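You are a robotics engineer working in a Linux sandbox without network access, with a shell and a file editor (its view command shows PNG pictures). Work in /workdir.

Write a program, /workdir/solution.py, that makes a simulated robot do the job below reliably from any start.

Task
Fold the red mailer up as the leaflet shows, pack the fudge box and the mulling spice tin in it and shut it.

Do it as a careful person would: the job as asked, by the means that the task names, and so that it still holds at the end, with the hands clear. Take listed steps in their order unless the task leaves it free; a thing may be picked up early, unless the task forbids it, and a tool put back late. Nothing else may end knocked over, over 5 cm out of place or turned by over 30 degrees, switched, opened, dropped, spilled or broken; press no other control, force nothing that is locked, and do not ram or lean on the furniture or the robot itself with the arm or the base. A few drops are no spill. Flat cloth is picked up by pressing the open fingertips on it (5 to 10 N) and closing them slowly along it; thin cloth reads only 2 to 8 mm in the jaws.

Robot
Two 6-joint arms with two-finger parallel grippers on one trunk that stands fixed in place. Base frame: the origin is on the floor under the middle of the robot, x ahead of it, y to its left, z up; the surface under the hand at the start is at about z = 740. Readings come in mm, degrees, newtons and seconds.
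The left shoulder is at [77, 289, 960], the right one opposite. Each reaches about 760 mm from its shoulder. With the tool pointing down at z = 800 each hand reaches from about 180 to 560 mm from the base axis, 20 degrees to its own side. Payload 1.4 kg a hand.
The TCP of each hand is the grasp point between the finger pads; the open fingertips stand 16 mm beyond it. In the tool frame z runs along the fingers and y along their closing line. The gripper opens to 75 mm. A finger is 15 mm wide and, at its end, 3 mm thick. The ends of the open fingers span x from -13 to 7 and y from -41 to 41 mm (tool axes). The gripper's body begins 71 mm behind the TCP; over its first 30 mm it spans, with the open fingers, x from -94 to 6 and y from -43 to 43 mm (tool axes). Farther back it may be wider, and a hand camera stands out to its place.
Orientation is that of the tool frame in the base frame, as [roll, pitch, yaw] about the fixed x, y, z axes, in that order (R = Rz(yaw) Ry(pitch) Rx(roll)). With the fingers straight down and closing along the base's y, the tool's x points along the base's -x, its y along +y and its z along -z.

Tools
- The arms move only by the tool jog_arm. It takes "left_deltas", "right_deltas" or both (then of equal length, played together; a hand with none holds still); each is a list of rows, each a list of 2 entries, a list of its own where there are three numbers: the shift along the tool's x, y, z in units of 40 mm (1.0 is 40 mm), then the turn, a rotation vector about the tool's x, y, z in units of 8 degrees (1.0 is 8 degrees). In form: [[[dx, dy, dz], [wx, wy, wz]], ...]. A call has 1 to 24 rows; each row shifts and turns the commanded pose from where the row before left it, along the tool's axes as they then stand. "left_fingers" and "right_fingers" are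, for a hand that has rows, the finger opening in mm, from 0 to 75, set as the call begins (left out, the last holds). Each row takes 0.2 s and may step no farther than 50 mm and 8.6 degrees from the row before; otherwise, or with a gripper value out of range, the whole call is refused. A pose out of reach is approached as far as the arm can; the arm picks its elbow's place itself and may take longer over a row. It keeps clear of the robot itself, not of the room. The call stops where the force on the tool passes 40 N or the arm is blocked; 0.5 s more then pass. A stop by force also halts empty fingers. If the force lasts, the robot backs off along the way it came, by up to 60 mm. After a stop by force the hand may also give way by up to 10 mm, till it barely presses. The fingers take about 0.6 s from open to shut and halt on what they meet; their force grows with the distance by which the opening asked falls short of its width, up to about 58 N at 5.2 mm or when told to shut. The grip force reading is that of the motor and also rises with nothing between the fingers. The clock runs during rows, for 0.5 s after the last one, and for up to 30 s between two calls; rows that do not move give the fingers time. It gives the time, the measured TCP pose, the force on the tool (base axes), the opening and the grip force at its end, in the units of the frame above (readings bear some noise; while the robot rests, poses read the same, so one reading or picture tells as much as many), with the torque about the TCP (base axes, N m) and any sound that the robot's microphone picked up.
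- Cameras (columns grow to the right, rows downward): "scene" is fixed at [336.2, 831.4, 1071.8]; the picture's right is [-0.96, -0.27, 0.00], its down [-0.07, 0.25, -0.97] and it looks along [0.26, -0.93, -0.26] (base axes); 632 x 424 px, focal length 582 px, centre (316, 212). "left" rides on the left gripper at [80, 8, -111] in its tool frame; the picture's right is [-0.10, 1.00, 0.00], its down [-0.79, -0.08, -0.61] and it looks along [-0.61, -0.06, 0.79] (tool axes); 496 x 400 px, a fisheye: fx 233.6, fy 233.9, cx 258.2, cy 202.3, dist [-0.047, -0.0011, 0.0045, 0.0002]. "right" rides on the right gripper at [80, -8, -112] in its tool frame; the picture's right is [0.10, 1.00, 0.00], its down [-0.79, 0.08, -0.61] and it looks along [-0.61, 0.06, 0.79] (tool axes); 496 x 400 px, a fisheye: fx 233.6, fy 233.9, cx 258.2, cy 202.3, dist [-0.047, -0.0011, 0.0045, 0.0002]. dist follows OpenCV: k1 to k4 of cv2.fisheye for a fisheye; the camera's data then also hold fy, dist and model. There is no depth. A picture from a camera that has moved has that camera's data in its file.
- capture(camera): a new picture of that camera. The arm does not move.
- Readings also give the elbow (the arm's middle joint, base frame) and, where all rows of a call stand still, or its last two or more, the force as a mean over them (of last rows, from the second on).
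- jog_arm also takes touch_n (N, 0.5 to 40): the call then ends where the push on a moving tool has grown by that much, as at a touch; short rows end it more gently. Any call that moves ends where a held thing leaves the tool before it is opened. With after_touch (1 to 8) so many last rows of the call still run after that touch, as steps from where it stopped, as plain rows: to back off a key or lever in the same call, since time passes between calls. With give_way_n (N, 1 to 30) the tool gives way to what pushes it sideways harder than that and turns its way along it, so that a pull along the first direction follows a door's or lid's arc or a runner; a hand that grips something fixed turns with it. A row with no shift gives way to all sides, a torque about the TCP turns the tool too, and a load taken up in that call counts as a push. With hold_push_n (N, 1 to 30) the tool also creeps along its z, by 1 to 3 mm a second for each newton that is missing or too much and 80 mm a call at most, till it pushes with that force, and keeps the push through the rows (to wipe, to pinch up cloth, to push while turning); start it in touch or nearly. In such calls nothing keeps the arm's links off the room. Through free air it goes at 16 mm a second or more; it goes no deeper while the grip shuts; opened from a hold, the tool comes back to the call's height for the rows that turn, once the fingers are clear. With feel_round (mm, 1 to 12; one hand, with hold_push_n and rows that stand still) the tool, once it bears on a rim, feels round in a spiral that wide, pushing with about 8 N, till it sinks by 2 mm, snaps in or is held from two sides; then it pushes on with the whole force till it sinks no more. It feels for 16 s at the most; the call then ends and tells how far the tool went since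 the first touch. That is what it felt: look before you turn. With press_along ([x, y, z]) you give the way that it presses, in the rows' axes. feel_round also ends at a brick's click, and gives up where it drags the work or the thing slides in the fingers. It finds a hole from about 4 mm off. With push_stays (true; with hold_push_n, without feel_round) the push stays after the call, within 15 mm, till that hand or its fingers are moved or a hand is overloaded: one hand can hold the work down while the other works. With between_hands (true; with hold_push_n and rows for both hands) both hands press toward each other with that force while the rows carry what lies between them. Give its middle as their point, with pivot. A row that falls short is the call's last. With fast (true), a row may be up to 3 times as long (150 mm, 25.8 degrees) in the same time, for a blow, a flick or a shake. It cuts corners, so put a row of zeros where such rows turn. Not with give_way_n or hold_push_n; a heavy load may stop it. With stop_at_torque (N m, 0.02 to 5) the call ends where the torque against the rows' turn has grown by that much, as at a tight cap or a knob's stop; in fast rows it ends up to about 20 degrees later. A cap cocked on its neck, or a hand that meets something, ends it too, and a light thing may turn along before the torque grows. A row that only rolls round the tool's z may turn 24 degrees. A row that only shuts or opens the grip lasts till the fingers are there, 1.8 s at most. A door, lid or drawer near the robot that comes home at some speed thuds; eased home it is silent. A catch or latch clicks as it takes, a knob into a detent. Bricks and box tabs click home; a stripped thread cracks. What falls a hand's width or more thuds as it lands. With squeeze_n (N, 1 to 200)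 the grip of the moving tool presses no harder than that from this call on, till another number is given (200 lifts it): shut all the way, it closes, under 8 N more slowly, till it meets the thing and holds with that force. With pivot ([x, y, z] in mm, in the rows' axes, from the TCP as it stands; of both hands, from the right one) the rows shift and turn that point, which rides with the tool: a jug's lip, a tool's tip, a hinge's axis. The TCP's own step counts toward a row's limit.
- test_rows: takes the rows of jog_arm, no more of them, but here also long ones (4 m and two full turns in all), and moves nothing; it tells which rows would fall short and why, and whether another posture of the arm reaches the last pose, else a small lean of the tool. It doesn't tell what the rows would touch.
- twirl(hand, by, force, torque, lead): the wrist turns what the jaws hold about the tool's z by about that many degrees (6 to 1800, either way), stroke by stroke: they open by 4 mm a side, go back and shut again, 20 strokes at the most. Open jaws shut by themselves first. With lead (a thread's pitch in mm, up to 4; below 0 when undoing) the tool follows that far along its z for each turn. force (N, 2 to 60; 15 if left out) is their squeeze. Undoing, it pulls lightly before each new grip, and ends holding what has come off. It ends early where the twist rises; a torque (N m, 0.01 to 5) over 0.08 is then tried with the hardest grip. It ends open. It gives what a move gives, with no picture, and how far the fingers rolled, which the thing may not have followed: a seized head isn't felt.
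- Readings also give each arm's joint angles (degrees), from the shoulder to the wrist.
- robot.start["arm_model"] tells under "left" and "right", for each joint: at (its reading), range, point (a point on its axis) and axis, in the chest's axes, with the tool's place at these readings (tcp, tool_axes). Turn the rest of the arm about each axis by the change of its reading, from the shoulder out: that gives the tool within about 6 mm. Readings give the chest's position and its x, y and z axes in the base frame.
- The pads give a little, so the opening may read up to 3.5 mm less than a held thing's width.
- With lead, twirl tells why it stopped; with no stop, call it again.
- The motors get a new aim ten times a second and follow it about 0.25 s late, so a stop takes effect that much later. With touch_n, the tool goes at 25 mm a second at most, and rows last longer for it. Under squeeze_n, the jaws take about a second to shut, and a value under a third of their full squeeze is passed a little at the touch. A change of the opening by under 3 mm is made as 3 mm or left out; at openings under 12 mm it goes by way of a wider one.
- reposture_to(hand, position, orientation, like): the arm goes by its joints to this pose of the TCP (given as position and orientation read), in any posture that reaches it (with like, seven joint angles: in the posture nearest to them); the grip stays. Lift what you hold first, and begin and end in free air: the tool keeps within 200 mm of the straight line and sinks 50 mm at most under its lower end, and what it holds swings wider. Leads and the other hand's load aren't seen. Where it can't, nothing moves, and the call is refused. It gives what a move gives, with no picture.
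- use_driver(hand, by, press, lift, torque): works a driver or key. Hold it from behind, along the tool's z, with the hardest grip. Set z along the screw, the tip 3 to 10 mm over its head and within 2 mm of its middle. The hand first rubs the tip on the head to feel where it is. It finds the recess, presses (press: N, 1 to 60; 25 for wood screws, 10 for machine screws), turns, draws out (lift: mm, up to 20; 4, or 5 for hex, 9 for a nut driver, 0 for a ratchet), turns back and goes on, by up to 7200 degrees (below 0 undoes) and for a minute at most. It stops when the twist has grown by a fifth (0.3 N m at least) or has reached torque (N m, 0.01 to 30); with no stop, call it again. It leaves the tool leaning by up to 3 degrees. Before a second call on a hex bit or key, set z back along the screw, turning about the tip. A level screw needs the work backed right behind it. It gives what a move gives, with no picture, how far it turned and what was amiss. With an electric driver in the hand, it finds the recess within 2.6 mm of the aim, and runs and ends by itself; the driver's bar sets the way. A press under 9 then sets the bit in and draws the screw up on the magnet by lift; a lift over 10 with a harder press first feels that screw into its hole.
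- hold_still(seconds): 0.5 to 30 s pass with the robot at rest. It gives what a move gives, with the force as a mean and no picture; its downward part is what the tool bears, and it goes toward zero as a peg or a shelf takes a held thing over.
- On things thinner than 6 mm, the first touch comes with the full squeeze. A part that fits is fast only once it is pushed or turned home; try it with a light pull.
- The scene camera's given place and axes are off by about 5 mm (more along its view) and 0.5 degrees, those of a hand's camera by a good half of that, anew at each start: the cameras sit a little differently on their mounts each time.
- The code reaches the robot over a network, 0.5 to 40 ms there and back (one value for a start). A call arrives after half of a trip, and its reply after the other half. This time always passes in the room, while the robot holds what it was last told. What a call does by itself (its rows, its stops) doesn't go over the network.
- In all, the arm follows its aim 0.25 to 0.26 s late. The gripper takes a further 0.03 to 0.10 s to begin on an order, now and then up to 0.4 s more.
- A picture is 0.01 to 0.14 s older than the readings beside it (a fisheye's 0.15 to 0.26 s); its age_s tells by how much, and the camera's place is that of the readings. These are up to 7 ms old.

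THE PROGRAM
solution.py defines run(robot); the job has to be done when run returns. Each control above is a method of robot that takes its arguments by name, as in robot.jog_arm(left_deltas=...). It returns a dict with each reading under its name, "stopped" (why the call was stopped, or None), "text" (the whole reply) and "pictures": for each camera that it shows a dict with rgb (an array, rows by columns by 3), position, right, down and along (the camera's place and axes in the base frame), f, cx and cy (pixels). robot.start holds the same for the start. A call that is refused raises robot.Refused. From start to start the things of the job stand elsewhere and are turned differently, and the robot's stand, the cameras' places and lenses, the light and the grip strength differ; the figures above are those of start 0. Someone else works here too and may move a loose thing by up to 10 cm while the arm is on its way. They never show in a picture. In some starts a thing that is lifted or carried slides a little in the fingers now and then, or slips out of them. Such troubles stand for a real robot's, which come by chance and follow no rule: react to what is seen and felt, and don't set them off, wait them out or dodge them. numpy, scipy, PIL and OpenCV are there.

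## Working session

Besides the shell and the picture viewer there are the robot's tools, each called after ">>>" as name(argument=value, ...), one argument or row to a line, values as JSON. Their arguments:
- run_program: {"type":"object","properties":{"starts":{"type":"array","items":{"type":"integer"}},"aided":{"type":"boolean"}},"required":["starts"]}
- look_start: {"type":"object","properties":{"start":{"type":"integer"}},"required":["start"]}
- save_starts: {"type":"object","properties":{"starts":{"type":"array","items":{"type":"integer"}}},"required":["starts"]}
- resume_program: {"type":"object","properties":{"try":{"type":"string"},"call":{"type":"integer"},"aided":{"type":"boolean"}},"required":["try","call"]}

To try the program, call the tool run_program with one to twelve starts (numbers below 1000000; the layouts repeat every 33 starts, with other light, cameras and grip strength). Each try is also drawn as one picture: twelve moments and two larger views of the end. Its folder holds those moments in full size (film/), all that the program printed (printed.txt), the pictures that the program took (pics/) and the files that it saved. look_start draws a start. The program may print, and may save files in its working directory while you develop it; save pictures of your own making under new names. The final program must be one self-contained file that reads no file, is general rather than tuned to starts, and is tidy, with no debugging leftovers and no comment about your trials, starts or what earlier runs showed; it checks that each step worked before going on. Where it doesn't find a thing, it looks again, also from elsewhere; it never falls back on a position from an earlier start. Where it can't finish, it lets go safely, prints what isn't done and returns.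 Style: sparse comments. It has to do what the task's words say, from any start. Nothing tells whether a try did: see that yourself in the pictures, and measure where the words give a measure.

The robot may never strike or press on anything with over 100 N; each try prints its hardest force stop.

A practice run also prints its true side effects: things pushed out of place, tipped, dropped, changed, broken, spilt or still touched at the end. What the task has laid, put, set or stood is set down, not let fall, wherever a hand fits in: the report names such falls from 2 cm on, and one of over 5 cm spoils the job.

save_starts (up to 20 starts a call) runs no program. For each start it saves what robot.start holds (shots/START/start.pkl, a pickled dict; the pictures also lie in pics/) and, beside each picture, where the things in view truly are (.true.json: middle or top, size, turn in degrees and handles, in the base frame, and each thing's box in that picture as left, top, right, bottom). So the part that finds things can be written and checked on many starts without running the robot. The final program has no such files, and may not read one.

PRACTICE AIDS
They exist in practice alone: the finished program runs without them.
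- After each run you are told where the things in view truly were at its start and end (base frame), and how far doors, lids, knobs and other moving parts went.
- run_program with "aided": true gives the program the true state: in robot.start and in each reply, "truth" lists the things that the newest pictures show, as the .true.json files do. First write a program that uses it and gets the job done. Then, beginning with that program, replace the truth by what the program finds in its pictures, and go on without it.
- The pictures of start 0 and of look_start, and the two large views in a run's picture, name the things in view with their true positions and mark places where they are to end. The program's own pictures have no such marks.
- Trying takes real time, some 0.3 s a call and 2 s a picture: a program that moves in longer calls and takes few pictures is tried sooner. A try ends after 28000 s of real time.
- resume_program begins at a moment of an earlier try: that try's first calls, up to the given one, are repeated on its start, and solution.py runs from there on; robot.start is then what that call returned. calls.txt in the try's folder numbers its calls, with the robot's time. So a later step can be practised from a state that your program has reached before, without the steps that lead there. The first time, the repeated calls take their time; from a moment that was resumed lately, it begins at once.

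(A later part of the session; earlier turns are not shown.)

```bash
cd /workdir; cat src/g_tray.py
```

```text
# ---------------------------------------------------------------- folding the tray

WORK_TRAY = planar(404, 0, -90)
EAR_WAYS = {  # height of the push, then the ear's angle with the hand's way of leaning
    'front': (35, [(-12, -88, -25, 16), (40, -88, -25, 15), (85, -88, -29, 18), (125, -94, -38, 16), (157, -96, -35, 2)]),
    'back': (18, [(-14, -86, -63, 3), (40, -114, -47, 4), (85, -135, -31, 18), (125, -145, -15, 25), (157, -135, 5, 38)])}
ROLL_UP = [  # the three creases, place of the fingertip on the inner wall, opening, the hand's lean, force
    (15, 3, 3, 205, -14, 0, -62, 9, .7), (30, 8, 8, 205, -14, 0, -65, 10, 1), (48, 17, 16, 205, -14, 0, -60, 13, 1.3),
    (65, 28, 26, 205, -12, 0, -50, 21, 1.6), (78, 37, 34, 203, -6, 25, -40, 29, 2), (88, 45, 42, 201, 2, 52, -32, 36, 2.5)]
LOCKING = [  # opening, squeeze, push of the palm
    (36, 200, 4), (22, 200, 3), (9.3, 200, 3), (0, 13, 3), (0, 13, 22), (0, 18, 4), (0, 18, 28), (13, 200, 24),
    (0, 26, 3), (0, 26, 32), (13, 200, 26)]
PALM = (6, 0, -63)


def crease_moment(length, angle, rest=0):
    """N mm with which a crease of this length resists."""
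    return length / 30 * np.clip(angle - rest, 0, 12 + .4 * max(angle - 12, 0))


def on_panel(name, angle, point):
    """A point of the flat blank when this panel stands at the angle, and the way into its outer face."""
    M = frames({name: angle})[name]
    return apply(M, point), M[:3, 2]


def along_keys(keys, value):
    keys = np.array(keys, float)
    return [np.interp(value, keys[:, 0], column) for column in keys.T[1:]]


def wall_grasp(x, camera, leaning, angle):
    M = frames({'front wall': angle})['front wall'] @ inv(frames({'front wall': 90})['front wall'])
    return M @ put([x, -56.5, 37.5], tilted(camera, leaning, 0))


def side_creases(side):
    return [side + part for part in (' outer wall', ' wall top', ' inner wall')]


class Folder(Clearer):
    """Folds the blank into an open tray."""

    def __init__(self, robot):
        super().__init__(robot)
        self.holding, self.locked = {}, set()

    def measure(self, h, spans, within=2.5):
        """spans: for each crease that has changed, the least, the likeliest and the largest angle."""
        for name, (low, likely, high) in spans.items():
            self.eye.expect({name: likely}, (high - low) / 5)
        self.inspect(h, {name: (span[0], span[2]) for name, span in spans.items()}, within)

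    def pinch_up(self, spot, outward, sideways, press, squeeze):
        """Stands one fingertip on the spot, pinches the flap's edge with the other and rolls it up."""
        h, out = 'right', np.array([0, outward, 0.])
        arm, R = self.hands.arm[h], turn(out * sideways) @ facing(180)
        standing = lambda width: (0, -np.sign(R[:, 1] @ out) * width / 2, 16)
        rolled = lambda p, a, width=75: put(p, turn(np.cross(out, UP) * a) @ R, standing(width))
        p = np.array([*spot, 3 + abs(sideways) / 10])
        self.approach(h, rolled(p + 50 * UP, -2.8), 75)
        self.go(h, rolled(p + 10 * UP, -2.8))
        self.hands.settle(h)
        self.go(h, rolled(p - 2 * UP, -2.8), step=5, wait=0)
        self.go(h, rolled(p, -2.8), force=-press * UP, point=standing(75))
        self.hands.grip(h, 0, wait=8, squeeze_n=squeeze)
        tip = standing(arm.width)
        show(self, 'pinched', [h], tip) #dev
        p[:2] = apply(self.at(h), tip)[:2]
        self.go(h, [rolled(p, a, arm.width) for a in np.linspace(3, 50, 7)], force=-press * UP, point=tip, spin=8, wait=0)
        show(self, 'rolled', [h], tip) #dev
        self.go(h, [raised(self.at(h), z) for z in (8, 20, 65)], opening=75, wait=0)
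        self.eye.moved(3, 1.5)

    def lift_front_wall(self):
        for tries in range(6):
            if self.angles['front wall'] > 26 - 2 * tries:
                return
            self.pinch_up((-30, -49), -1, 6, 18, 14)
            self.measure('right', {'front wall': (-4, 22, 52)})
        raise Trouble('the front wall does not come up')

    def hold_base(self):
        P = put([0, -36, 3.5], tilted(180, 4, 44))
        self.reach('right', raised(P, 65), 0)
        self.go('right', [raised(P, 8), raised(P, -1)], step=10, wait=0)
        self.go('right', P, force=-21 * UP)
        self.eye.loosen(5, 'front wall')

    def leave_base(self):
        P = self.aim('right')
        self.go('right', [raised(P, 4), raised(backed(P, 40), 15), raised(backed(P, 130), 15)])

    def lift_back_wall(self):
        """Ends with the right hand holding the base down."""
        for _ in range(4):
            self.pinch_up((104, 45), 1, -12, 20, 12)
            self.eye.expect({'back wall': 16}, 3)
            self.hold_base()
            self.measure('left', {'back wall': (-2, 16, 40)}, 1.5)
            if self.angles['back wall'] > 11.5:
                return
            self.rest('left')
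            self.leave_base()
        raise Trouble('the back wall does not come up')

    def overfold_back_wall(self):
        """Card springs back, so the wall is laid far over; gives the angle that it reached."""
        rest = self.angles['back wall']

        def at(angle, radius, tilt):
            p, inward = on_panel('back wall', angle, (0, 56.5 + radius, -3))
            return put(p, tilted(180, 8, -tilt)), inward * crease_moment(180, angle, rest) / radius

        keys = [(34, 185, 80), (43, 130, 80), (54, 70, 72), (72, 52, 62), (90, 55, 55), (110, 57, 47), (127, 58, 40)]
        keys = [key for key in keys if key[0] > rest]
        start = pose([0, 40, 0]) @ at(*keys[0])[0]
        if rest < 30:
            start = put([0, 315, max(30, 200 * np.sin(np.radians(rest)) - 22)], tilted(180, 8, -77))
        self.approach('left', start, 0)
        if rest < 30:
            self.go('left', pose([0, -70, 0]) @ start)
        poses, forces = zip(*(at(*key) for key in keys))
        self.go('left', list(poses), force=forces, step=18)
        show(self, 'b127') #dev
        for angle, newtons in ((139, 8), (146, 14), (151, 19), (154, 22), (157, 25), (159, 28), (160, 31)):
            P, push = at(angle, 57, 183 - angle)
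            pressed = self.go('left', P, force=newtons * unit(push), step=8, wait=2)
            _, y, z = apply(self.at('left'), TIP)
            peak = 182.5 - np.degrees(np.arctan2(z - 1.5, 56.5 - y))
            show(self, 'b%d=%d' % (angle, peak)) #dev
            if peak > 159 or not pressed:
                break
        self.go('left', [at(angle, 52, tilt)[0] for angle, tilt in ((140, 38), (115, 45), (90, 55), (70, 62))], step=15)
        self.go('left', pose([0, 60, 20]) @ self.aim('left'))
        self.leave_base()
        self.eye.moved(4, 2)
        self.eye.expect({'lid': -9}, 5)
        self.measure('right', {'back wall': (50, 86, 102), 'left back ear': (-52, -28, 8), 'right back ear': (-52, -28, 8)}, 4)
        return peak

    def backstop(self, height):
        """The left hand's shut fingers stand behind the back wall."""
        P = put(on_panel('back wall', self.angles['back wall'], (10, 56.5 + height, -4))[0], tilted(180, 3, -50))
        self.approach('left', pose([0, 30, 15]) @ P, 0)
        self.go('left', P, step=10)
        return P

    def overfold_front_wall(self, newtons):
        rest, R = self.angles['front wall'], tilted(180, 0, 10)
        edge = on_panel('front wall', rest, (0, -120, 0))[0]
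        self.approach('right', put([25, edge[1] - 26, 75], R), 0)
        stop = self.backstop(7)
        self.go('right', put([25, edge[1] - 16, np.clip(edge[2] - 12, 9, 40)], R))
        for angle, y, z in ((45, -98, 24), (60, -82, 32), (90, -61, 45), (120, -36, 44), (135, -25, 38)):
            if angle > rest + 8:
                push = on_panel('front wall', max(angle, 90), (0, 0, 0))[1] * crease_moment(180, angle, rest) / 48
                self.hands.move(left=self.B @ stop, right=self.B @ put([25, y, z], R), step=12, wait=0,
                                force={'right': (self.B[:3, :3] @ push, TIP), 'left': (-self.B[:3, 1] * push[1], TIP)})
                show(self, 'f%d' % angle) #dev
        for angle, share in ((142, .5), (148, 1)):
            p, inward = on_panel('front wall', angle, (25, -108.5, -2))
            self.go('right', put(p, R), force=newtons * share * unit(inward - .6 * UP), step=8, wait=2)
            show(self, 'f%d' % angle) #dev
        self.go('right', [put([25, y, z], R) for y, z in ((-30, 42), (-62, 52), (-90, 60), (-100, 95))], step=15)
        self.go('left', pose([0, 50, 25]) @ stop)
        self.eye.moved(5, 3)
        self.eye.loosen(5, 'back wall')
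        self.measure('right', {'front wall': (30, 80, 102), 'left front ear': (-30, -4, 8), 'right front ear': (-30, -4, 8)}, 4)

    def fold_back_wall(self):
        for tries in range(3):
            if self.angles['back wall'] < 11.5:
                self.lift_back_wall()
            else:
                self.hold_base()
            peak = self.overfold_back_wall()
            if self.angles['back wall'] > 84 - 2 * tries - 3 * (peak > 159):
                return
        raise Trouble('the back wall does not stay up')

    def fold_front_wall(self):
        for newtons in (17, 24, 30):
            if self.angles['front wall'] >= 70:
                return
            self.overfold_front_wall(newtons)
        if self.angles['front wall'] < 62:
            raise Trouble('the front wall does not stay up')

    def take(self, h, grasp, way_out, opening, width):
        """Grips the mailer where the function grasp says, coming against way_out (tool axes)."""
        for _ in range(3):
            self.approach(h, lambda: grasp() @ pose(way_out), opening)
            self.go(h, grasp(), step=15)
            self.hands.settle(h, within=1.5)
            self.hands.grip(h, 0, wait=7, squeeze_n=30)
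            show(self, 'took', [h]) #dev
            held = -2.5 < self.hands.arm[h].width - width < 2
            self.holding[h], self.eye.rocking = way_out, .4
            self.eye.moved(1.5, 1)
            if held:
                return
            self.let_go(h)
            self.eye.moved(6, 3)
        raise Trouble('the %s hand gets no hold of the mailer' % h)

    def let_go(self, h):
        if h in self.holding:
            self.go(h, self.aim(h), wait=0)
            self.hands.grip(h, 34, squeeze_n=200)
            self.go(h, self.aim(h) @ pose(self.holding.pop(h)))
            self.eye.rocking = .4 if self.holding else .1
            self.eye.moved(1.5, 1)

    def hold_front(self, h, grasp, angle, goal=None):
        """Grips the front wall, stands it at the angle and slides the mailer to the goal."""
        if h not in self.holding:
            self.take(h, lambda: wall_grasp(*grasp, self.angles['front wall']), 55 * wall_grasp(*grasp, 90)[2, :3], 36, 3)
        B, P = self.B, wall_grasp(*grasp, angle)
        if goal is not None:
            shift, by = (goal - B)[:2, 3], wrap(yaw_of(goal) - yaw_of(B))
            self.hands.move(**{h: [planar(*(B[:2, 3] + shift * t), yaw_of(B) + by * t) @ P for t in np.linspace(0, 1, 9)]},
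                            step=25, spin=6)
            self.eye.moved(5, 3, goal)
            self.eye.loosen(4, 'back wall')
        self.go(h, P, force=-6 * UP)
        self.eye.expect({'front wall': angle}, 2.5)
        show(self, 'held', [h]) #dev

    def turn_lid_away(self):
        if abs(wrap(yaw_of(self.B) + 90)) > 55:
            self.rest('left')
            self.hold_front('right', (20, 180, 0), 80, planar(415, -20, -50))
            self.free_front('right')
        self.rest('right')
        self.hold_front('left', (-40, 180, 35), 86, WORK_TRAY)

    def free_front(self, h):
        self.let_go(h)
        self.eye.loosen(7, 'front wall')

    def overfold_ear(self, side, which, peak):
        s, name, (height, ways) = OUT[side], '%s %s ear' % (side, which), EAR_WAYS[which]
        rest, y = self.angles[name], (56.5 + height) * (1 if which == 'back' else -1)

        def at(angle):
            M = frames({**self.angles, name: angle})[name]
            R = mirrored(s, UP, along_keys(ways, angle))[:3, :3]
            return put(apply(M, (s * 130, y, -4)), R), M[:3, 2] * crease_moment(55, angle, rest) / 40

        def start():
            behind = 51 * np.sin(np.radians(max(0, -self.angles[name]))) * np.sign(y)
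            return pose([0, behind, 0]) @ at(max(0, self.angles[name]) - 14)[0]

        self.approach(side, lambda: backed(start(), 55), 0)
        poses, forces = zip(*map(at, [*(a for a in (15, 40, 65, 85, 105, 125) if a > rest), peak]))
        self.go(side, [start(), *poses], force=[np.zeros(3), *forces], step=12)
        show(self, 'ear', [side]) #dev
        way = self.B[:3, :3] @ unit(forces[-1])
        if self.hands.arm[side].miss() @ way > 2:
            self.hands.insist(side, way, most=6)
            show(self, 'insist', [side]) #dev
        self.go(side, [raised(at(angle)[0], z) for angle, z in ((peak - 12, 0), (118, 12), (108, 80))], step=15)
        self.eye.moved(2, 1.5)
        self.eye.loosen(6, which + ' wall')
        self.measure(side, {name: (min(rest, 0) - 12, 84, 120)}, 4)

    def fold_ears(self, side):
        for which in ('back', 'front'):
            name, peak = '%s %s ear' % (side, which), 153
            for tries in range(4):
                if self.angles[name] > 77 - 3 * tries:
                    break
                peak = min(peak + 1.4 * (85 - self.angles[name]) * (tries > 0 and self.angles[name] > 55), 172)
                self.overfold_ear(side, which, peak)
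            else:
                if self.angles[name] < 65:
                    raise Trouble('the %s does not stay folded' % name)

    def right_back_wall(self, side):
        """Eases the back wall upright, so that its ear fits under the side's top."""
        at = lambda x, angle, off: mirrored(OUT[side], on_panel('back wall', angle, (x, 82.5, -off))[0], (-86, -63, 3))
        self.approach(side, lambda: at(150, self.angles['back wall'] - 14, 14), 0)
        self.go(side, at(80, self.angles['back wall'] - 14, 14))
        self.go(side, at(80, 94, 5), force=[0, -4, 0], step=8)
        show(self, 'upright', [side]) #dev
        self.go(side, [at(80, 70, 14), at(160, 70, 14)])
        self.eye.expect({'back wall': 83}, 4)
        self.eye.moved(4, 2)

    def get_under_side(self, side):
        """The holding hand tips the tray so that the other's fingertips can slide under the flap."""
        s, holder = OUT[side], OTHER[side]
        under = lambda x, z: mirrored(s, (x, -14, z), (-90, -60, 9))
        self.approach(side, under(258, 28), 0)
        G, edge = self.aim(holder), pose([-s * 93.3, 0, 0])
        tipped = lambda a: edge @ pose(R=rot('y', -s * a)) @ inv(edge) @ G
        self.go(holder, [tipped(a) for a in (3, 5, 7)], force=-4 * UP, step=8, spin=3)
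        show(self, 'tipped') #dev
        self.go(side, [under(235, 12), under(203, 12)], step=20)
        self.go(holder, [tipped(a) for a in (5, 3, 0)], force=-4 * UP, step=8, spin=3, wait=0)
        self.go(holder, G, force=-9 * UP)
        self.eye.moved(2, 1)
        self.eye.expect(dict(zip(side_creases(side), (6, 1, 1))), 2.5)
        self.eye.look(side)

    def curl_side(self, side):
        """Curls the side over the ears and ends with the fingers astride it."""
        s, names = OUT[side], side_creases(side)
        for *angles, x, y, opening, tilt_x, tilt_y, newtons in ROLL_UP:
            M, tip = frames(dict(zip(names, angles)))[names[2]], (0, s * (opening / 2 + 1.5 * (opening > 0)), 16)
            P = put(apply(M, (s * x, y, -2)), mirrored(s, UP, (-90, tilt_x, tilt_y))[:3, :3], tip)
            self.go(side, P, force=newtons * M[:3, 2], point=tip, opening=opening, step=12, wait=2 * (opening > 0))
            show(self, 's%d' % angles[0], [side], tip) #dev
        for y, z, opening, tilt in ((10, 38, 50, -22), (14, 28, 46, -12), (17, 19, 40, -4)):
            tip = (0, -s * opening / 2, 16)
            self.go(side, mirrored(s, (95, y, z), (-90, tilt, 42), tip), force=-2 * UP, point=tip, opening=opening, step=6)
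            show(self, 'z%d' % z, [side], tip) #dev

    def lock_side(self, side):
        """The jaws bring the tabs over their slots and the palm presses them in; tells whether they clicked."""
        s, clicks = OUT[side], self.hands.clicks
        for opening, squeeze, newtons in LOCKING:
            P = mirrored(s, (95, 18, 11), (-90, 0, 42), (0, -s * max(opening, 9.5) / 2, 16))
            self.go(side, P, force=-newtons * UP, point=PALM, opening=opening, squeeze_n=squeeze, step=6, wait=4)
            show(self, 'w%.1f/%d ' % (opening, squeeze) + tab_text(self, side), [side]) #dev
            if self.hands.clicks > clicks:
                break
        P = mirrored(s, (90, 18, 11), (-90, 0, 42))
        self.go(side, P, force=-22 * UP, point=PALM, opening=18, squeeze_n=200, wait=4)
        show(self, 'open', [side]) #dev
        self.go(side, [P, backed(P, 80)], opening=24)
        self.eye.moved(2, 1.5)
        return self.hands.clicks > clicks

    def fold_side(self, side):
        names = side_creases(side)
        if side not in self.locked:
            if not self.locked:
                self.right_back_wall(side)
            self.get_under_side(side)
            self.curl_side(side)
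            checkpoint(self, side + '_curled') #dev
            if not self.lock_side(side):
                raise Trouble('the %s side does not lock' % side)
            self.eye.expect({**dict.fromkeys(names, 90), side + ' front ear': 90, side + ' back ear': 90}, 1.5)
            self.eye.expect({'front wall': 90, 'back wall': 90}, 1)
            self.inspect(side)
            self.locked.add(side)

    def hold_side(self, h):
        P = mirrored(OUT[h], (90, 0, 30), (-90, 0, 35))
        if h not in self.holding:
            self.take(h, lambda: P, -60 * UP, 34, 9)
        self.go(h, P, force=-6 * UP)

    def fold_right_ears(self):
        self.turn_lid_away()
        self.fold_ears('right')

    def hand_over_front(self):
        if 'right' not in self.holding:
            self.free_front('left')
            self.rest('left')
        self.hold_front('right', (40, 0, -35), 86)

    def fold_left_ears(self):
        self.hand_over_front()
        self.fold_ears('left')

    def fold_left_side(self):
        self.hand_over_front()
        self.hold_front('right', (40, 0, -35), 90)
        self.fold_side('left')

    def fold_right_side(self):
        self.let_go('right')
        self.rest('right')
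        self.hold_side('left')
        self.fold_side('right')
        self.let_go('left')
```

```bash
cd /workdir; cat src/h_lid.py src/i_run.py dev/dv.py
```

```text
# ---------------------------------------------------------------- packing and shutting

LID = ('lid', 'tuck flap')
TUCK_REST = 54
WING_WAY = [  # the wing's angle, place of the pushing fingertip along and before the lid, opening
    (15, 120, 8, 12), (35, 115, 24, 29), (55, 106, 34, 39), (75, 95, 40, 45), (95, 80, 41, 46), (115, 65, 38, 43),
    (135, 54, 30, 35), (150, 48, 22, 26), (165, 45, 13, 15)]
SHUT_WAY = [  # lid, tuck flap, push toward the hinge
    (35, 94, 3), (38, 102, 2.8), (42, 110, 2.5), (47, 116, 2.2), (52, 116, 2), (61, 116, 2), (69, 114, 2)]
PRESS_WAY = [(79, 62, 3, 3), (85, 62, 3, 4), (91, 62, 3, 6), (91, 62, 3, 12)]  # lid, opening, the hand's tilt, push


def fingertip(k, opening):
    """Tool point of the finger on the tuck flap (0) or on the lid (1)."""
    return np.array([0, (.5 - k) * opening, 16])


def pinch_way(tilt):
    return rot('x', tilt) @ tilted(0, -12, 0)


class Packer(Folder):
    """Packs the tray and shuts its lid."""

    def __init__(self, robot):
        super().__init__(robot)
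        self.packed = {}

    def find_in_tray(self, h, name, floor):
        """Tells whether the thing is seen to lie in the tray."""
        s, inside = OUT[h], lambda p: (np.abs(apply(inv(self.B), p)[:2]) < [70, 45]).all()
        for p, way in (((10, -12, 105), (0, 0, 9)), ((0, -20, 120), (-90, 0, 12)), ((-20, -12, 100), (0, -15, 15))):
            with suppress(Trouble):
                self.reach(h, mirrored(s, p, way), 75)
            self.eye.look(h)
            for level in sorted({floor, 3}, reverse=True):
                item = find_item(self.eye.view, name, inside, TABLE + level)
                report_item(self, name, item) #dev
                if item and item['doubt'] < 3.6:
                    self.packed[name] = dict(item, place=inv(self.B) @ item['pose'])
                    return True
        return False

    def pack(self, name):
        h, below = self.hand_for[name], list(self.packed.values())
        s, floor = OUT[h], 3 + sum(item['size'][2] for item in below)
        x, y = np.clip(below[0]['place'][:2, 3], [-30, -16], [30, 8]) if below else (0, 3)
        for _ in range(5):
            if name not in self.lying and self.find_in_tray(h, name, floor):
                return self.rest(h)
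            G, item = self.pick(h, name)
            width = item['size'][1]
            M = pose([x, y, floor + width / 13], rot('x', 9) @ rot('z', 180 * (s * G[0, 0] < 0)))
            Q, beside = M @ G, self.B @ pose([s * 200 - x, -20, 0]) @ M
            way = level_way(h, G, item['pose'], beside[:2, 3], [yaw_of(beside)])
            way += [raised(beside @ G, 88 - floor), self.B @ raised(Q, 88 - floor), self.B @ raised(Q, 25)]
            carried = self.carry(h, way, item)
            show(self, 'above', [h]) #dev
            if carried:
                self.hands.settle(h, within=2)
                self.go(h, raised(Q, -1), step=6)
                show(self, 'down', [h]) #dev
            self.hands.grip(h, width + 7, squeeze_n=200)
            P = self.aim(h)
            self.go(h, [raised(P, 30), raised(P, max(35, 120 - P[2, 3]))])
            self.eye.moved(2, 1)
        raise Trouble('the %s does not get into the mailer' % name)

    def pack_both(self):
        self.rest(*HANDS)
        for name in ITEMS:
            if name not in self.packed:
                self.pack(name)

    def tuck_grasp(self, h, lid=None, tuck=None):
        s, angles = OUT[h], self.angles
        M = self.panel('tuck flap', lid=angles['lid'] if lid is None else lid,
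                       tuck_flap=angles['tuck flap'] if tuck is None else tuck)
        z = -unit([s * .92, .39, 0])
        x = np.array([-s * z[1], s * z[0], 0])
        return M @ put([s * 42, 250, 1.5], np.column_stack([x, np.cross(z, x), z]))

    def hold_tuck(self, h):
        if h not in self.holding:
            self.take(h, lambda: self.tuck_grasp(h), -55 * UP, 40, 3)

    def fold_tuck(self):
        if self.angles['tuck flap'] > 40:
            return
        self.hold_front('left', (-40, 180, 42), 90, WORK_TRAY)
        self.hold_tuck('right')
        rest, turns = self.angles['lid'], np.array([20, 45, 70, 95, 115])
        lids = rest + (-35 - rest) * turns / 115
        self.go('right', [self.tuck_grasp('right', lid, tuck) for lid, tuck in zip(lids, turns)],
                force=[-self.panel('lid', lid=lid)[:3, 2] * (crease_moment(154, tuck) + crease_moment(164, -lid)) / 110
                       for lid, tuck in zip(lids, turns)])
        show(self, 'tuck', ['right']) #dev
        self.go('right', [self.tuck_grasp('right', -20, 80), self.tuck_grasp('right', 0, TUCK_REST)])
        show(self, 'back', ['right']) #dev
        self.eye.expect({'lid': 0, 'tuck flap': TUCK_REST}, 5)
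        self.eye.moved(3, 2)

    def overfold_wing(self, side):
        s, name = OUT[side], side + ' lid wing'
        R = mirrored(s, UP, (183, -70, -2))[:3, :3]
        tip = lambda opening: (0, np.sign(R[:, 1] @ self.panel('lid')[:3, 2]) * opening / 2, 16)
        at = lambda x, before, opening: put(apply(self.panel('lid'), (s * x, 180, 1.5 + before)), R, tip(opening))
        self.approach(side, lambda: backed(at(120, -20, 0), 45), 0)
        self.go(side, at(120, -20, 0))
        normal, rest = self.panel('lid')[:3, 2], self.angles[name]
        for angle, x, before, opening in WING_WAY:
            push = frames({**self.angles, name: angle})[name][:3, 2] * crease_moment(99, angle, rest) / 38
            push -= normal * (push @ normal) * np.clip((angle - 95) / 30, 0, 1)
            self.go(side, at(x, before, opening), force=push, point=tip(opening), opening=opening, step=10, wait=2)
            show(self, 'w%d' % angle, [side], tip(opening)) #dev
        self.hands.grip(side, 0, squeeze_n=25)
        show(self, 'pinch', [side]) #dev
        for x, before, opening in ((52, 32, 40), (70, 50, 58), (98, 54, 62)):
            self.go(side, at(x, before, opening), opening=opening, step=15, wait=2, squeeze_n=200)
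        self.go(side, backed(self.aim(side), 55))
        self.eye.moved(3, 2)
        self.eye.loosen(3, 'lid', 'tuck flap')
        self.measure(side, {name: (-10, 92, 125)}, 4)

    def fold_wings(self):
        for side in HANDS:
            name, holder = side + ' lid wing', OTHER[side]
            if self.angles[name] > 85:
                continue
            if holder not in self.holding:
                self.let_go(side)
                self.rest(side)
                self.eye.loosen(5, 'lid', 'tuck flap')
                self.hold_tuck(holder)
            self.go(holder, self.tuck_grasp(holder, 0), force=-7 * UP)
            self.eye.expect({'lid': 0}, 4)
            self.let_go(side)
            for _ in range(3):
                self.overfold_wing(side)
                if self.angles[name] > 85:
                    break
            else:
                raise Trouble('the %s does not stay folded' % name)
        for h in HANDS:
            self.let_go(h)
        self.eye.loosen(5, 'lid', 'tuck flap')

    def on_lid(self, lid, tuck, r, d):
        """Points on the tuck flap and on the lid, r and d from the crease between them."""
        return np.array([apply(self.panel('tuck flap', lid=lid, tuck_flap=tuck), (15, 229 + r, 0)),
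                         apply(self.panel('lid', lid=lid), (15, 229 - d, 0))])

    def felt(self, guess):
        """Lid, tuck, r and d as the right hand's fingertips tell them."""
        tips = apply(self.at('right'), [fingertip(k, self.hands.arm['right'].width) for k in (0, 1)])
        return least_squares(lambda v: (self.on_lid(*v) - tips)[:, 1:].ravel(), guess).x

    def lid_push(self, p, lid, rest):
        """The force at p that turns the lid, and the way from p to its hinge."""
        lever = (p - apply(self.panel('lid'), (0, 119.4, 1.5))) * [0, 1, 1]
        return np.cross([1, 0, 0], lever) * crease_moment(164, lid - rest) / (lever @ lever), -unit(lever)

    def bend_tuck(self):
        """One fingertip on the tuck flap bends it and draws the lid along; gives the state reached and the force."""
        arm, tip, (lid_rest, tuck_rest) = self.hands.arm['right'], fingertip(0, 66), (self.angles[n] for n in LID)
        extra, end = np.zeros(3), max(33, lid_rest + 2)
        for share, tilt in ((0, 25), (.3, 14), (.55, 5), (.8, -2), (1, -6)):
            lid, tuck = lid_rest + (end - lid_rest) * share ** .8, tuck_rest + (88 - tuck_rest) * share
            p, crease = self.on_lid(lid, tuck, 36, 0)
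            push, inward = self.lid_push(p, lid, lid_rest)
            push += inward * (4 * (tuck - tuck_rest) - np.cross(p - crease, push)[0]) / np.cross(p - crease, inward)[0]
            self.go('right', put(p, pinch_way(max(tilt, lid - 42)), tip), force=push + extra, point=tip, opening=66, step=10)
            show(self, 'a%d/%d' % (lid, tuck), ['right'], tip) #dev
            extra += .5 * np.linalg.solve(arm.softness(tip), arm.miss(tip)) @ self.B[:3, :3] * [0, 1, 1]
        return lid, tuck

    def guide_tuck_in(self):
        """The jaws pinch lid and tuck flap together and swing them down till the flap is behind the front wall."""
        arm, rest = self.hands.arm['right'], self.angles['lid']
        first, _ = self.bend_tuck()
        r, d, more = 36, 33, 0
        for lid, tuck, radial in SHUT_WAY:
            lid = max(lid, first)
            for _ in range(3 if lid > 60 else 1):
                a, b = self.on_lid(lid, tuck, r, d)
                push, inward = self.lid_push((a + b) / 2, lid, rest)
                P = put((a + b) / 2, pinch_way(np.degrees(np.arctan2(b[2] - a[2], b[1] - a[1]))))
                self.go('right', P, force=push + more * unit(push) + radial * inward, opening=norm(b - a), step=8, wait=2)
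                now = self.felt([lid, tuck, r, d])
                if lid < 60:
                    self.eye.moved(3, 1)
                    self.eye.expect(dict(zip(LID, now)), 5)
                    self.eye.look('right')
                    now = self.felt(now)
                show(self, 'c%d/%d %s' % (lid, tuck, vec(now)), ['right']) #dev
                r, d = np.clip(now[2:], 26, 44)
                more = np.clip(more + .1 * (lid - now[0]), -1.5, 4)
                if now[0] > lid - 3:
                    break
        return d

    def pressing(self, lid, d, opening=62, tilt=3):
        return put(self.on_lid(lid, 90, 0, d)[1], pinch_way(tilt), fingertip(1, opening))

    def press_lid(self, d, keys):
        """One finger presses the lid down, d behind its front edge; then its angle is measured."""
        for lid, opening, tilt, newtons in keys:
            P, tip = self.pressing(lid, d, opening, tilt), fingertip(1, opening)
            self.go('right', P, force=newtons * self.panel('lid', lid=lid)[:3, 2], point=tip, opening=opening, step=6, wait=2)
            show(self, 'p%d' % lid, ['right'], tip) #dev
        self.go('right', [raised(P, z) for z in (8, 40, 100)], step=15)
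        self.eye.moved(4, 2)
        self.eye.expect({'left lid wing': 93, 'right lid wing': 93}, 3)
        self.measure('right', {'lid': (30, 88, 94), 'tuck flap': (30, 88, 110)}, 30)
        if self.angles['lid'] > 68:
            self.eye.expect({'tuck flap': 90}, 2)
            self.eye.moved(2, 1)
            self.measure('right', {'lid': (66, 88, 95)}, 1)

    def shut(self):
        self.rest('left')
        for _ in range(4):
            lid = self.angles['lid']
            if lid > 87.5:
                return
            if lid > 68:
                self.approach('right', raised(self.pressing(lid, 30), 30), 62)
                self.press_lid(30, [key for key in PRESS_WAY if key[0] > lid - 4])
            else:
                self.approach('right', lambda: put(self.on_lid(*(self.angles[n] for n in LID), 36, 0)[0] + 25 * UP,
                                                   pinch_way(25), fingertip(0, 66)), 66)
                d, narrow = self.guide_tuck_in(), self.hands.arm['right'].width
                self.press_lid(d, [(71, narrow + 7, 27, 3), (74, narrow + 14, 16, 3), *PRESS_WAY])
        if self.angles['lid'] < 85:
            raise Trouble('the lid does not stay shut')


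# ---------------------------------------------------------------- the job

def ears(side):
    return [side + ' back ear', side + ' front ear']


STEPS = [  # what is to be done, how, and the creases that it moves
    ('find the mailer and the two things', Packer.survey, []),
    ('set the two things aside', Packer.set_both_aside, []),
    ('lay out the blank', Packer.lay_out_blank, []),
    ('lift the front wall', Packer.lift_front_wall, ['front wall']),
    ('fold the back wall up', Packer.fold_back_wall, ['back wall']),
    ('fold the front wall up', Packer.fold_front_wall, ['front wall']),
    ('fold the right ears in', Packer.fold_right_ears, ['front wall', *ears('right')]),
    ('fold the left ears in', Packer.fold_left_ears, ['front wall', *ears('left')]),
    ('lock the left side', Packer.fold_left_side, side_creases('left')),
    ('lock the right side', Packer.fold_right_side, side_creases('right')),
    ('pack the two things', Packer.pack_both, []),
    ('fold the tuck flap', Packer.fold_tuck, list(LID)),
    ('fold the wings', Packer.fold_wings, [*LID, 'left lid wing', 'right lid wing']),
    ('shut the lid', Packer.shut, list(LID))]


def take_hands_away(job):
    """Lets go of whatever is held and brings both hands to rest."""
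    for h, arm in job.hands.arm.items():
        with suppress(Trouble):
            if h in job.holding:
                job.let_go(h)
            elif job.room(h, arm.now(), arm.width, job.obstacles()) < 10:
                job.hands.move(**{h: arm.now()}, fingers={h: arm.width + 16 * (arm.width > 1)}, wait=3, squeeze_n=200)
                job.hands.move(**{h: raised(backed(arm.now(), 60), 15)}, step=15)
    job.holding.clear()
    for h in HANDS * 2:
        with suppress(Trouble):
            if norm(gap(job.hands.arm[h].goal, REST[h])) > 15:
                job.rest(h)


def carry_out(job, step, creases):
    """Tries a step up to three times; gives what went wrong at the last, or None."""
    for again in range(3):
        try:
            if again and job.lying | job.packed:
                job.eye.moved(15, 6)
                job.measure(HANDS[again % 2], {name: (-30, job.angles[name], 120) for name in creases}, 6)
            return step(job)
        except (Trouble, job.hands.robot.Refused) as trouble:
            say('TROUBLE', trouble, traceback.format_exc()[-500:]) #dev
            wrong = trouble
            take_hands_away(job)
    return wrong


def run(robot):
    job = Packer(robot)
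    for k, (_, step, creases) in enumerate(STEPS):
        if isinstance(wrong := carry_out(job, step, creases), Exception):
            print('Stopped because %s. Not done: %s.' % (wrong, '; '.join(what for what, *_ in STEPS[k:])))
            return
    take_hands_away(job)
    print('The mailer is folded, packed and shut.')


# ================================================================ DEV
import os, pickle, glob, time, traceback
np.set_printoptions(precision=1, suppress=True, linewidth=220)
_lf = None; _real={}; _count={}
def say(*a):
    global _lf
    if _lf is None: _lf = open('log.txt', 'w')
    print(*a, file=_lf, flush=True)
class Spy:
    def __init__(s, robot):
        s.r = robot; s.start = robot.start; s.Refused = robot.Refused; s.n = 0; s.truth = {}; s.note(robot.start); s.t=0
    def note(s, r):
        s.t=r.get('time',0) if 'time' in r else getattr(s,'t',0)
        for t in r.get('truth', []) or []: s.truth[t['name'].replace('red mailer ', '')] = dict(t, n=s.n)
    def __getattr__(s, k):
        def f(**kw):
            t0=time.time(); r = getattr(s.r, k)(**kw); s.n += 1; s.note(r); _real[k]=_real.get(k,0)+time.time()-t0; _count[k]=_count.get(k,0)+1
            extra = [l[:400] for l in r['text'].split('\n') if l and not l.startswith(('time', 'left_', 'right_', 'chest', 'stops so far')) and 'joints allow' not in l]
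            if extra and k not in ('capture','test_rows'): say('   !', s.n, [e[:60 if 'left the tool' in e else 330] for e in extra], *([vec(r[h+'_wrist_force']) for h in HANDS] if r.get('stopped') else []))
            return r
        return f
SHORT = {'front wall':'F','back wall':'B','left front ear':'lfe','right front ear':'rfe','left back ear':'lbe','right back ear':'rbe','left outer wall':'lo','right outer wall':'ro','left wall top':'lt','right wall top':'rt','left inner wall':'li','right inner wall':'ri','lid':'L','left lid wing':'lw','right lid wing':'rw','tuck flap':'T'}
_shown={}
def angles_text(spy,every=False):
    o=[]
    for n, t in sorted(spy.truth.items()):
        if n in SHORT and (abs(t['now']-_shown.get(n,0))>1.5 or every and abs(t['now'])>1.5):
            _shown[n]=t['now']; o.append(f"{SHORT[n]}={t['now']:.0f}{'' if t['n']==spy.n else '?'}")
    return ' '.join(o)
PIV={'front wall':(0,-56.5),'back wall':(0,56.5),'lid':(0,119.4),'tuck flap':(0,229)}
for _h,_s in OUT.items(): PIV.update({_h+' outer wall':(93.3*_s,0),_h+' wall top':(156.3*_s,0),_h+' inner wall':(163.1*_s,0),_h+' front ear':(90*_s,-88.8),_h+' back ear':(90*_s,88.8),_h+' lid wing':(82.2*_s,172.7)})
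def true_angles(spy): return {n:t['now'] for n,t in spy.truth.items() if n in PANELS}
def true_box(spy):
    m = spy.truth['red mailer']; F=frames(true_angles(spy)); a=[[0,0]]; b=[m['centre'][:2]]
    for n,t in spy.truth.items():
        if n in PIV and t['n']==m['n']: a.append(apply(F[n],[*PIV[n],1.5])[:2]); b.append(t['pivot'][:2])
    a=np.array(a); b=np.array(b)
    o=least_squares(lambda v:np.r_[(a@rot('z',v[2])[:2,:2].T+v[:2]-b).ravel(),v[2]-m['yaw']],[*m['centre'][:2],m['yaw']],loss='soft_l1')
    return planar(*o.x)
def vec(v,d=0): return '['+' '.join(f'{x:.{d}f}'.replace('-0','0',1) if abs(x)<.5*10**-d else f'{x:.{d}f}' for x in v)+']'
def box_text(spy,B):
    m = spy.truth.get('red mailer')
    if not m: return ''
    return vec(gap(B,true_box(spy))[[0,1,5]],1)+(f" tilt{m['tilt']:.0f}" if m['tilt']>.7 else '')+('' if m['n']==spy.n else '?')
def show(W, tag, hs=HANDS, point=TIP):
    H=W.hands; spy = H.robot; o = f'[{spy.n}] {tag:7s}'; I = inv(W.B)
    for h in hs:
        a = H.arm[h]; o += f" {h[0]}:{vec(apply(I @ a.now(), point))} e{vec(apply(I @ a.now(), point) - apply(I @ a.goal, point))}"+(f" f{vec(I[:3,:3]@a.push[0])}" if a.push[0].any() else '')+f" w{a.width:.1f}"+(f' g{a.grip:.0f}' if a.grip>3 else '')
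    say(o, '|', angles_text(spy), '|', box_text(spy,W.B))
def tab_text(W,side):
    t=true_angles(W.hands.robot); p=apply(frames(t)[side+' inner wall'],[OUT[side]*226.9,0,1.5]); return f"tab{abs(p[0]):.1f},{p[2]:.1f}"
def overlay(v,e):
    im=(255*(v.pic['rgb'][:,:,::-1]/255.)**.75).astype(np.uint8); k=1.3; im=cv2.resize(im,None,fx=k,fy=k,interpolation=cv2.INTER_CUBIC)
    for c in cv2.findContours(v.free.copy(),cv2.RETR_LIST,cv2.CHAIN_APPROX_NONE)[0]: cv2.polylines(im,[((c+.5)*k).astype(np.int32)],True,(255,120,0),1)
    for u,f,d,c in zip(e['u'],e['found'],e['denied'],e['cut']):
        cv2.circle(im,tuple(np.round(((u+.5)*k-.5)*8).astype(int).tolist()),9,((255,255,0) if c else (0,255,0)) if f else (255,0,255) if d else (128,128,128),-1,cv2.LINE_AA,3)
    return im
def report_look(T,view,fit,tag,before=None):
    spy=T.hands.robot; e=fit['edges']; t=true_angles(spy); o=f"[{spy.n}] look {view.arm.h[0]} {tag} {e['found'].sum()}/{e['denied'].sum()}/{len(e['u'])} s{fit['surprise']:.0f}"
    if before: o+=' d'+vec(gap(inv(before[0])@before[1],inv(T.B)@view.camera()),1)
    A=T.angles if tag=='ok' else dict(zip(CREASES,fit['angles']))
    o+=' '+' '.join(f"{SHORT[n]}={A[n]:.0f}~{T.doubt(n):.0f}({t.get(n,np.nan):.0f})" for n in CREASES if abs(A[n]-t.get(n,A[n]))>2.5 or T.doubt(n)>3 or n in getattr(T,'searched',()))
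    say(o,'|',box_text(spy,T.B))
    cv2.imwrite(f'L{spy.n}_{tag}.jpg',overlay(view,e))
def dump_look(T,view,search):
    spy=T.hands.robot; arms={h:{k:v for k,v in a.__dict__.items() if k!='lens'} for h,a in T.hands.arm.items()}
    pickle.dump(dict(x=T.x,P=T.P.astype(np.float32),rocking=T.rocking,edge=T.table_edge,pic=view.pic,h=view.arm.h,arms=arms,search=search,truth=spy.truth,n=spy.n,extra={k:v for k,v in T.__dict__.items() if k not in ('hands','x','P','view')}),open(f'L{spy.n}.pkl','wb'))
def report_item(W,name,item):
    spy=W.hands.robot; t=spy.truth.get(name)
    if item is None: return say(f'[{spy.n}] item',name[:5],'NOT SEEN')
    o=f"[{spy.n}] item {name[:5]} {vec([*item['pose'][:2,3],yaw_of(item['pose'])])} e{item['doubt']:.1f} {item['size'][2]}"
    if t: g=gap(planar(*t['centre'][:2],t['yaw']),item['pose']); o+=' off'+vec([g[0],g[1],wrap(g[5],180)])
    say(o)
def snap(W, cam, tag):
    p = W.hands.picture(cam); cv2.imwrite(f'{tag}_{cam}.png', p['rgb'][:, :, ::-1]); return p
def checkpoint(W, name):
    H=W.hands; spy=H.robot; skip=lambda d,*k:{a:b for a,b in d.items() if a not in k}
    pickle.dump(dict(W=skip(W.__dict__,'hands','eye'),H=skip(H.__dict__,'robot','arm'),arm={h:a.__dict__ for h,a in H.arm.items()},T=skip(W.eye.__dict__,'hands','view'),n=spy.n,truth=spy.truth),open(f'cp_{name}.pkl','wb'))
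    say('CHECKPOINT', name, os.path.basename(os.getcwd()), spy.n, f't={spy.t:.0f} cpu={time.process_time():.0f}', {k[:3]:(_count[k],round(v)) for k,v in _real.items()}, vec(W.eye.x[60:63]), angles_text(spy,True))
def restore(robot, run, name, cls=None):
    d = pickle.load(open(sorted(glob.glob(f'/workdir/runs/{run}*/cp_{name}.pkl'),key=len)[0], 'rb')); spy = Spy(robot); spy.n = d['n']; spy.truth = d['truth'] | spy.truth
    class Old:
        start=dict(d['H']['reply'],pictures={h:d['arm'][h]['lens'] for h in HANDS})
    W=(cls or Job)(Old); W.__dict__.update(d['W']); W.hands.__dict__.update(d['H']); W.hands.robot=spy; W.eye.__dict__.update(d['T'])
    for h in HANDS: W.hands.arm[h].__dict__.update(d['arm'][h])
    return W
Job=Packer
def go_on(robot,run=None,name=None,until=None,prepare=None):
    W=restore(robot,run,name) if run else Job(Spy(robot)); names=[s[1].__name__ for s in STEPS]
    if prepare: prepare(W)
    try:
        for what,step,creases in STEPS[names.index(name)+1 if name in names else 0:]:
            if isinstance(wrong:=carry_out(W,step,creases),Exception): say('GAVE UP',what,wrong); print('GAVE UP',what,wrong); return W
            checkpoint(W,step.__name__)
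            if step.__name__==until: return W
        take_hands_away(W); show(W,'END'); print('DONE')
    except Exception: say(traceback.format_exc()[-900:]); print('CRASH')
    return W
```

```bash
cd /workdir; head -c 3500 runs/081_start34/log.txt; echo; ls runs/081_start34/pics | head -50; cat dev/v.py dev/mont.py dev/ib.py dev/h.py
```

```text
[1] look l ok 284/0/294 s1 d[-107.0 -42.0 -28.9 -2.3 9.0 -13.5]  | [-9.0 2.9 0.9]
[2] look r ok 261/0/278 s4 d[-9.7 10.5 6.1 3.8 -1.5 1.2]  | [-0.5 1.6 1.0]
[6] look l ok 235/0/245 s2 d[0.5 -3.5 -0.9 0.0 0.0 0.0]  | [-2.4 1.1 0.6]
[8] look l ok 202/1/218 s6 d[-1.3 -0.9 1.5 0.0 -0.2 -0.1]  | [-2.2 0.1 0.6]
[10] look l ok 218/0/222 s7 d[-1.4 -3.5 -0.7 -0.5 0.1 -0.2]  | [-0.9 0.6 0.3]
[12] look l ok 279/1/323 s4 d[-0.3 1.2 0.3 -0.2 -0.1 0.0]  | [-0.8 0.8 0.3]
[14] look r ok 222/0/232 s4 d[0.5 1.4 -0.3 -0.1 -0.3 -0.4]  | [-0.5 2.0 0.2]
[16] look r ok 205/0/282 s3 d[0.1 -1.9 1.0 -0.2 0.4 0.2]  | [0.9 3.0 0.4]
CHECKPOINT survey 081_start34 16 t=30 cpu=6 {'cap': (8, 9), 'jog': (8, 21)} [426 34 -16] 
[18] item fudge NOT SEEN
[30] item fudge NOT SEEN
[36] item fudge NOT SEEN
[42] item fudge NOT SEEN
[48] item fudge NOT SEEN
[60] item fudge NOT SEEN
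[72] item fudge NOT SEEN
[78] item fudge NOT SEEN
[90] item fudge NOT SEEN
TROUBLE the fudge box cannot be picked up Traceback (most recent call last):
  File "solution.py", line 2102, in carry_out
    return step(job)
  File "solution.py", line 1375, in set_both_aside
    self.set_aside(name)
    ~~~~~~~~~~~~~~^^^^^^
  File "solution.py", line 1356, in set_aside
    G, item = self.pick(h, name)
              ~~~~~~~~~^^^^^^^^^
  File "solution.py", line 1348, in pick
    raise Trouble('the %s cannot be picked up' % name)
<run_path>.Trouble: the fudge box cannot be picked up

[93] look r ok 246/1/272 s3 d[0.6 -2.0 -0.3 0.1 -0.3 0.1]  | [2.2 1.3 0.0]
[105] item fudge NOT SEEN
[117] item fudge NOT SEEN
[123] item fudge NOT SEEN
[129] item fudge NOT SEEN
[135] item fudge NOT SEEN
[147] item fudge NOT SEEN
[153] item fudge NOT SEEN
[165] item fudge NOT SEEN
[171] item fudge NOT SEEN
TROUBLE the fudge box cannot be picked up Traceback (most recent call last):
  File "solution.py", line 2102, in carry_out
    return step(job)
  File "solution.py", line 1375, in set_both_aside
    self.set_aside(name)
    ~~~~~~~~~~~~~~^^^^^^
  File "solution.py", line 1356, in set_aside
    G, item = self.pick(h, name)
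              ~~~~~~~~~^^^^^^^^^
  File "solution.py", line 1348, in pick
    raise Trouble('the %s cannot be picked up' % name)
<run_path>.Trouble: the fudge box cannot be picked up

[174] look l ok 227/1/256 s4 d[-2.5 -2.2 -0.8 -0.4 0.7 0.2]  | [2.1 0.9 0.8]
[180] item fudge NOT SEEN
[186] item fudge NOT SEEN
[192] item fudge NOT SEEN
[198] item fudge NOT SEEN
[204] item fudge NOT SEEN
[216] item fudge NOT SEEN
[222] item fudge NOT SEEN
[228] item fudge NOT SEEN
[234] item fudge NOT SEEN
TROUBLE the fudge box cannot be picked up Traceback (most recent call last):
  File "solution.py", line 2102, in carry_out
    return step(job)
  File "solution.py", line 1375, in set_both_aside
    self.set_aside(name)
    ~~~~~~~~~~~~~~^^^^^^
  File "solution.py", line 1356, in set_aside
    G, item = self.pick(h, name)
              ~~~~~~~~~^^^^^^^^^
  File "solution.py", line 1348, in pick
    raise Trouble('the %s cannot be picked up' % name)
<run_path>.Trouble: the fudge box cannot be picked up

GAVE UP set the two things aside the fudge box cannot be picked up

000_left.json
000_left.png
000_right.json
000_right.png
000_scene.json
000_scene.png
001_left.json
001_left.png
002_right.json
002_right.png
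008_left.json
008_left.png
010_left.json
010_left.png
013_left.json
013_left.png
015_left.json
015_left.png
018_right.json
018_right.png
020_right.json
020_right.png
023_left.json
023_left.png
025_left.json
025_left.png
027_left.json
027_left.png
030_left.json
030_left.png
032_left.json
032_left.png
037_left.json
037_left.png
039_left.json
039_left.png
044_left.json
044_left.png
046_left.json
046_left.png
051_left.json
051_left.png
053_left.json
053_left.png
058_left.json
058_left.png
060_left.json
060_left.png
063_left.json
063_left.png
import sys,glob,os
sys.path.insert(0,'/workdir/dev')
from mont import mont
from PIL import Image
# usage: v.py run tag1 tag2 ... [crop=l,t,r,b] [cols=n] [w=px]
a=sys.argv[1:]; o=dict(x.split('=') for x in a if '=' in x); a=[x for x in a if '=' not in x]
runs=sorted(glob.glob('/workdir/runs/*'))
d=runs[-1] if a[0]=='-' else [r for r in runs if os.path.basename(r).startswith(a[0])][-1]
fs=[]
for t in a[1:]: fs+=sorted(glob.glob(f'{d}/{t}_*.png') or glob.glob(f'{d}/{t}.png') or glob.glob(f'{d}/{t}'),key=os.path.getmtime)
ims=[]
for f in fs:
    im=Image.open(f).convert('RGB')
    if 'crop' in o and im.size[0]>600: im=im.crop(tuple(map(int,o['crop'].split(','))))
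    if 'hcrop' in o and im.size[0]==496: im=im.crop(tuple(map(int,o['hcrop'].split(','))))
    ims.append(im.point(lambda v:int(255*(v/255)**.75)))
w=int(o.get('w',520)); cols=min(int(o.get('cols',3)),len(ims))
mont(ims,'/workdir/dev/a.png',cols,(w,int(w*ims[0].size[1]/ims[0].size[0])),[os.path.basename(f)[:-4] for f in fs])
import sys
from PIL import Image, ImageDraw
def mont(files, out, cols=4, size=(474,318), labels=None):
    rows=(len(files)+cols-1)//cols
    M=Image.new('RGB',(cols*size[0],rows*size[1]))
    for i,f in enumerate(files):
        im=(Image.open(f) if isinstance(f,str) else f).convert('RGB').resize(size,Image.LANCZOS)
        ImageDraw.Draw(im).text((3,3),labels[i] if labels else str(i),fill=(255,255,0))
        M.paste(im,((i%cols)*size[0],(i//cols)*size[1]))
    M.save(out)
"""item benchmark over saved pictures"""
import glob,json,sys,os,time
os.chdir('/workdir')
for f in sorted(glob.glob('src/*.py')): exec(compile(open(f).read(),f,'exec'))
np.set_printoptions(precision=1, suppress=True, linewidth=220)
from PIL import Image
def load(f):
    p=json.load(open(f[:-4]+'.json')); p['rgb']=np.array(Image.open(f).convert('RGB')); return p
class A: pass
def fake_view(f,white=None,width=75):
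    pic=load(f); h='left' if 'left' in os.path.basename(f) else 'right'
    import pickle
    st=pickle.load(open('shots/0/start.pkl','rb')); H=A(); H.arm={k:Arm(k,st) for k in HANDS}; H.picture=lambda n:pic
    arm=H.arm[h]; arm.white=white; arm.lens=pic; arm.width=width; C=camera_pose(pic); arm.camera=lambda *a,**k:C
    m=H.arm[OTHER[h]]; m.q=inverse(m.h,REST[m.h])[0]; m.reading=REST[m.h]
    return View(H,h)
def views(run):
    for d in sorted(glob.glob(f'runs/{run}*')):
        white={h:fake_view(f'{d}/pics/000_{h}.png').arm.white for h in HANDS}
        for f in sorted(glob.glob(d+'/pics/*_left.png')+glob.glob(d+'/pics/*_right.png')):
            yield d,f,fake_view(f,white['left' if 'left' in os.path.basename(f) else 'right'])
if __name__=='__main__':
    last=None
    for d,f,v in views(sys.argv[1]):
        if d!=last: print('\n',d,end=' '); last=d
        C=v.camera()
        for n in ITEMS:
            it=find_item(v,n)
            if it: print(f"{os.path.basename(f)[:5]}{n[0]}({it['pose'][0,3]:.0f},{it['pose'][1,3]:.0f})e{it['error']:.1f}d{norm(it['pose'][:3,3]-C[:3,3]):.0f}",end=' ')
import sys; sys.argv=sys.argv[:1]; exec(open('/workdir/dev/dry.py').read().split("if __name__")[0])
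R=setup(2); W=R.W=Packer(R); W.eye.P*=1e-6
def place(B,**a): W.eye.x[60:63]=[*B[:2,3],yaw_of(B)]; W.eye.x[63:]=0; W.eye.expect({k.replace('_',' '):v for k,v in a.items()},.5)
def tray(**a):
    d={n:90 for n in CREASES if 'lid' not in n and 'tuck' not in n}; d.update({'front wall':88.5,'back wall':88.5}); d.update({k.replace('_',' '):v for k,v in a.items()}); W.eye.expect(d,.5)
```

```bash
cd /workdir; python dev/v.py 081_start34 pics/023_left.png pics/025_left.png pics/027_left.png pics/030_left.png cols=2 w=620
```

```text
(no output)
```

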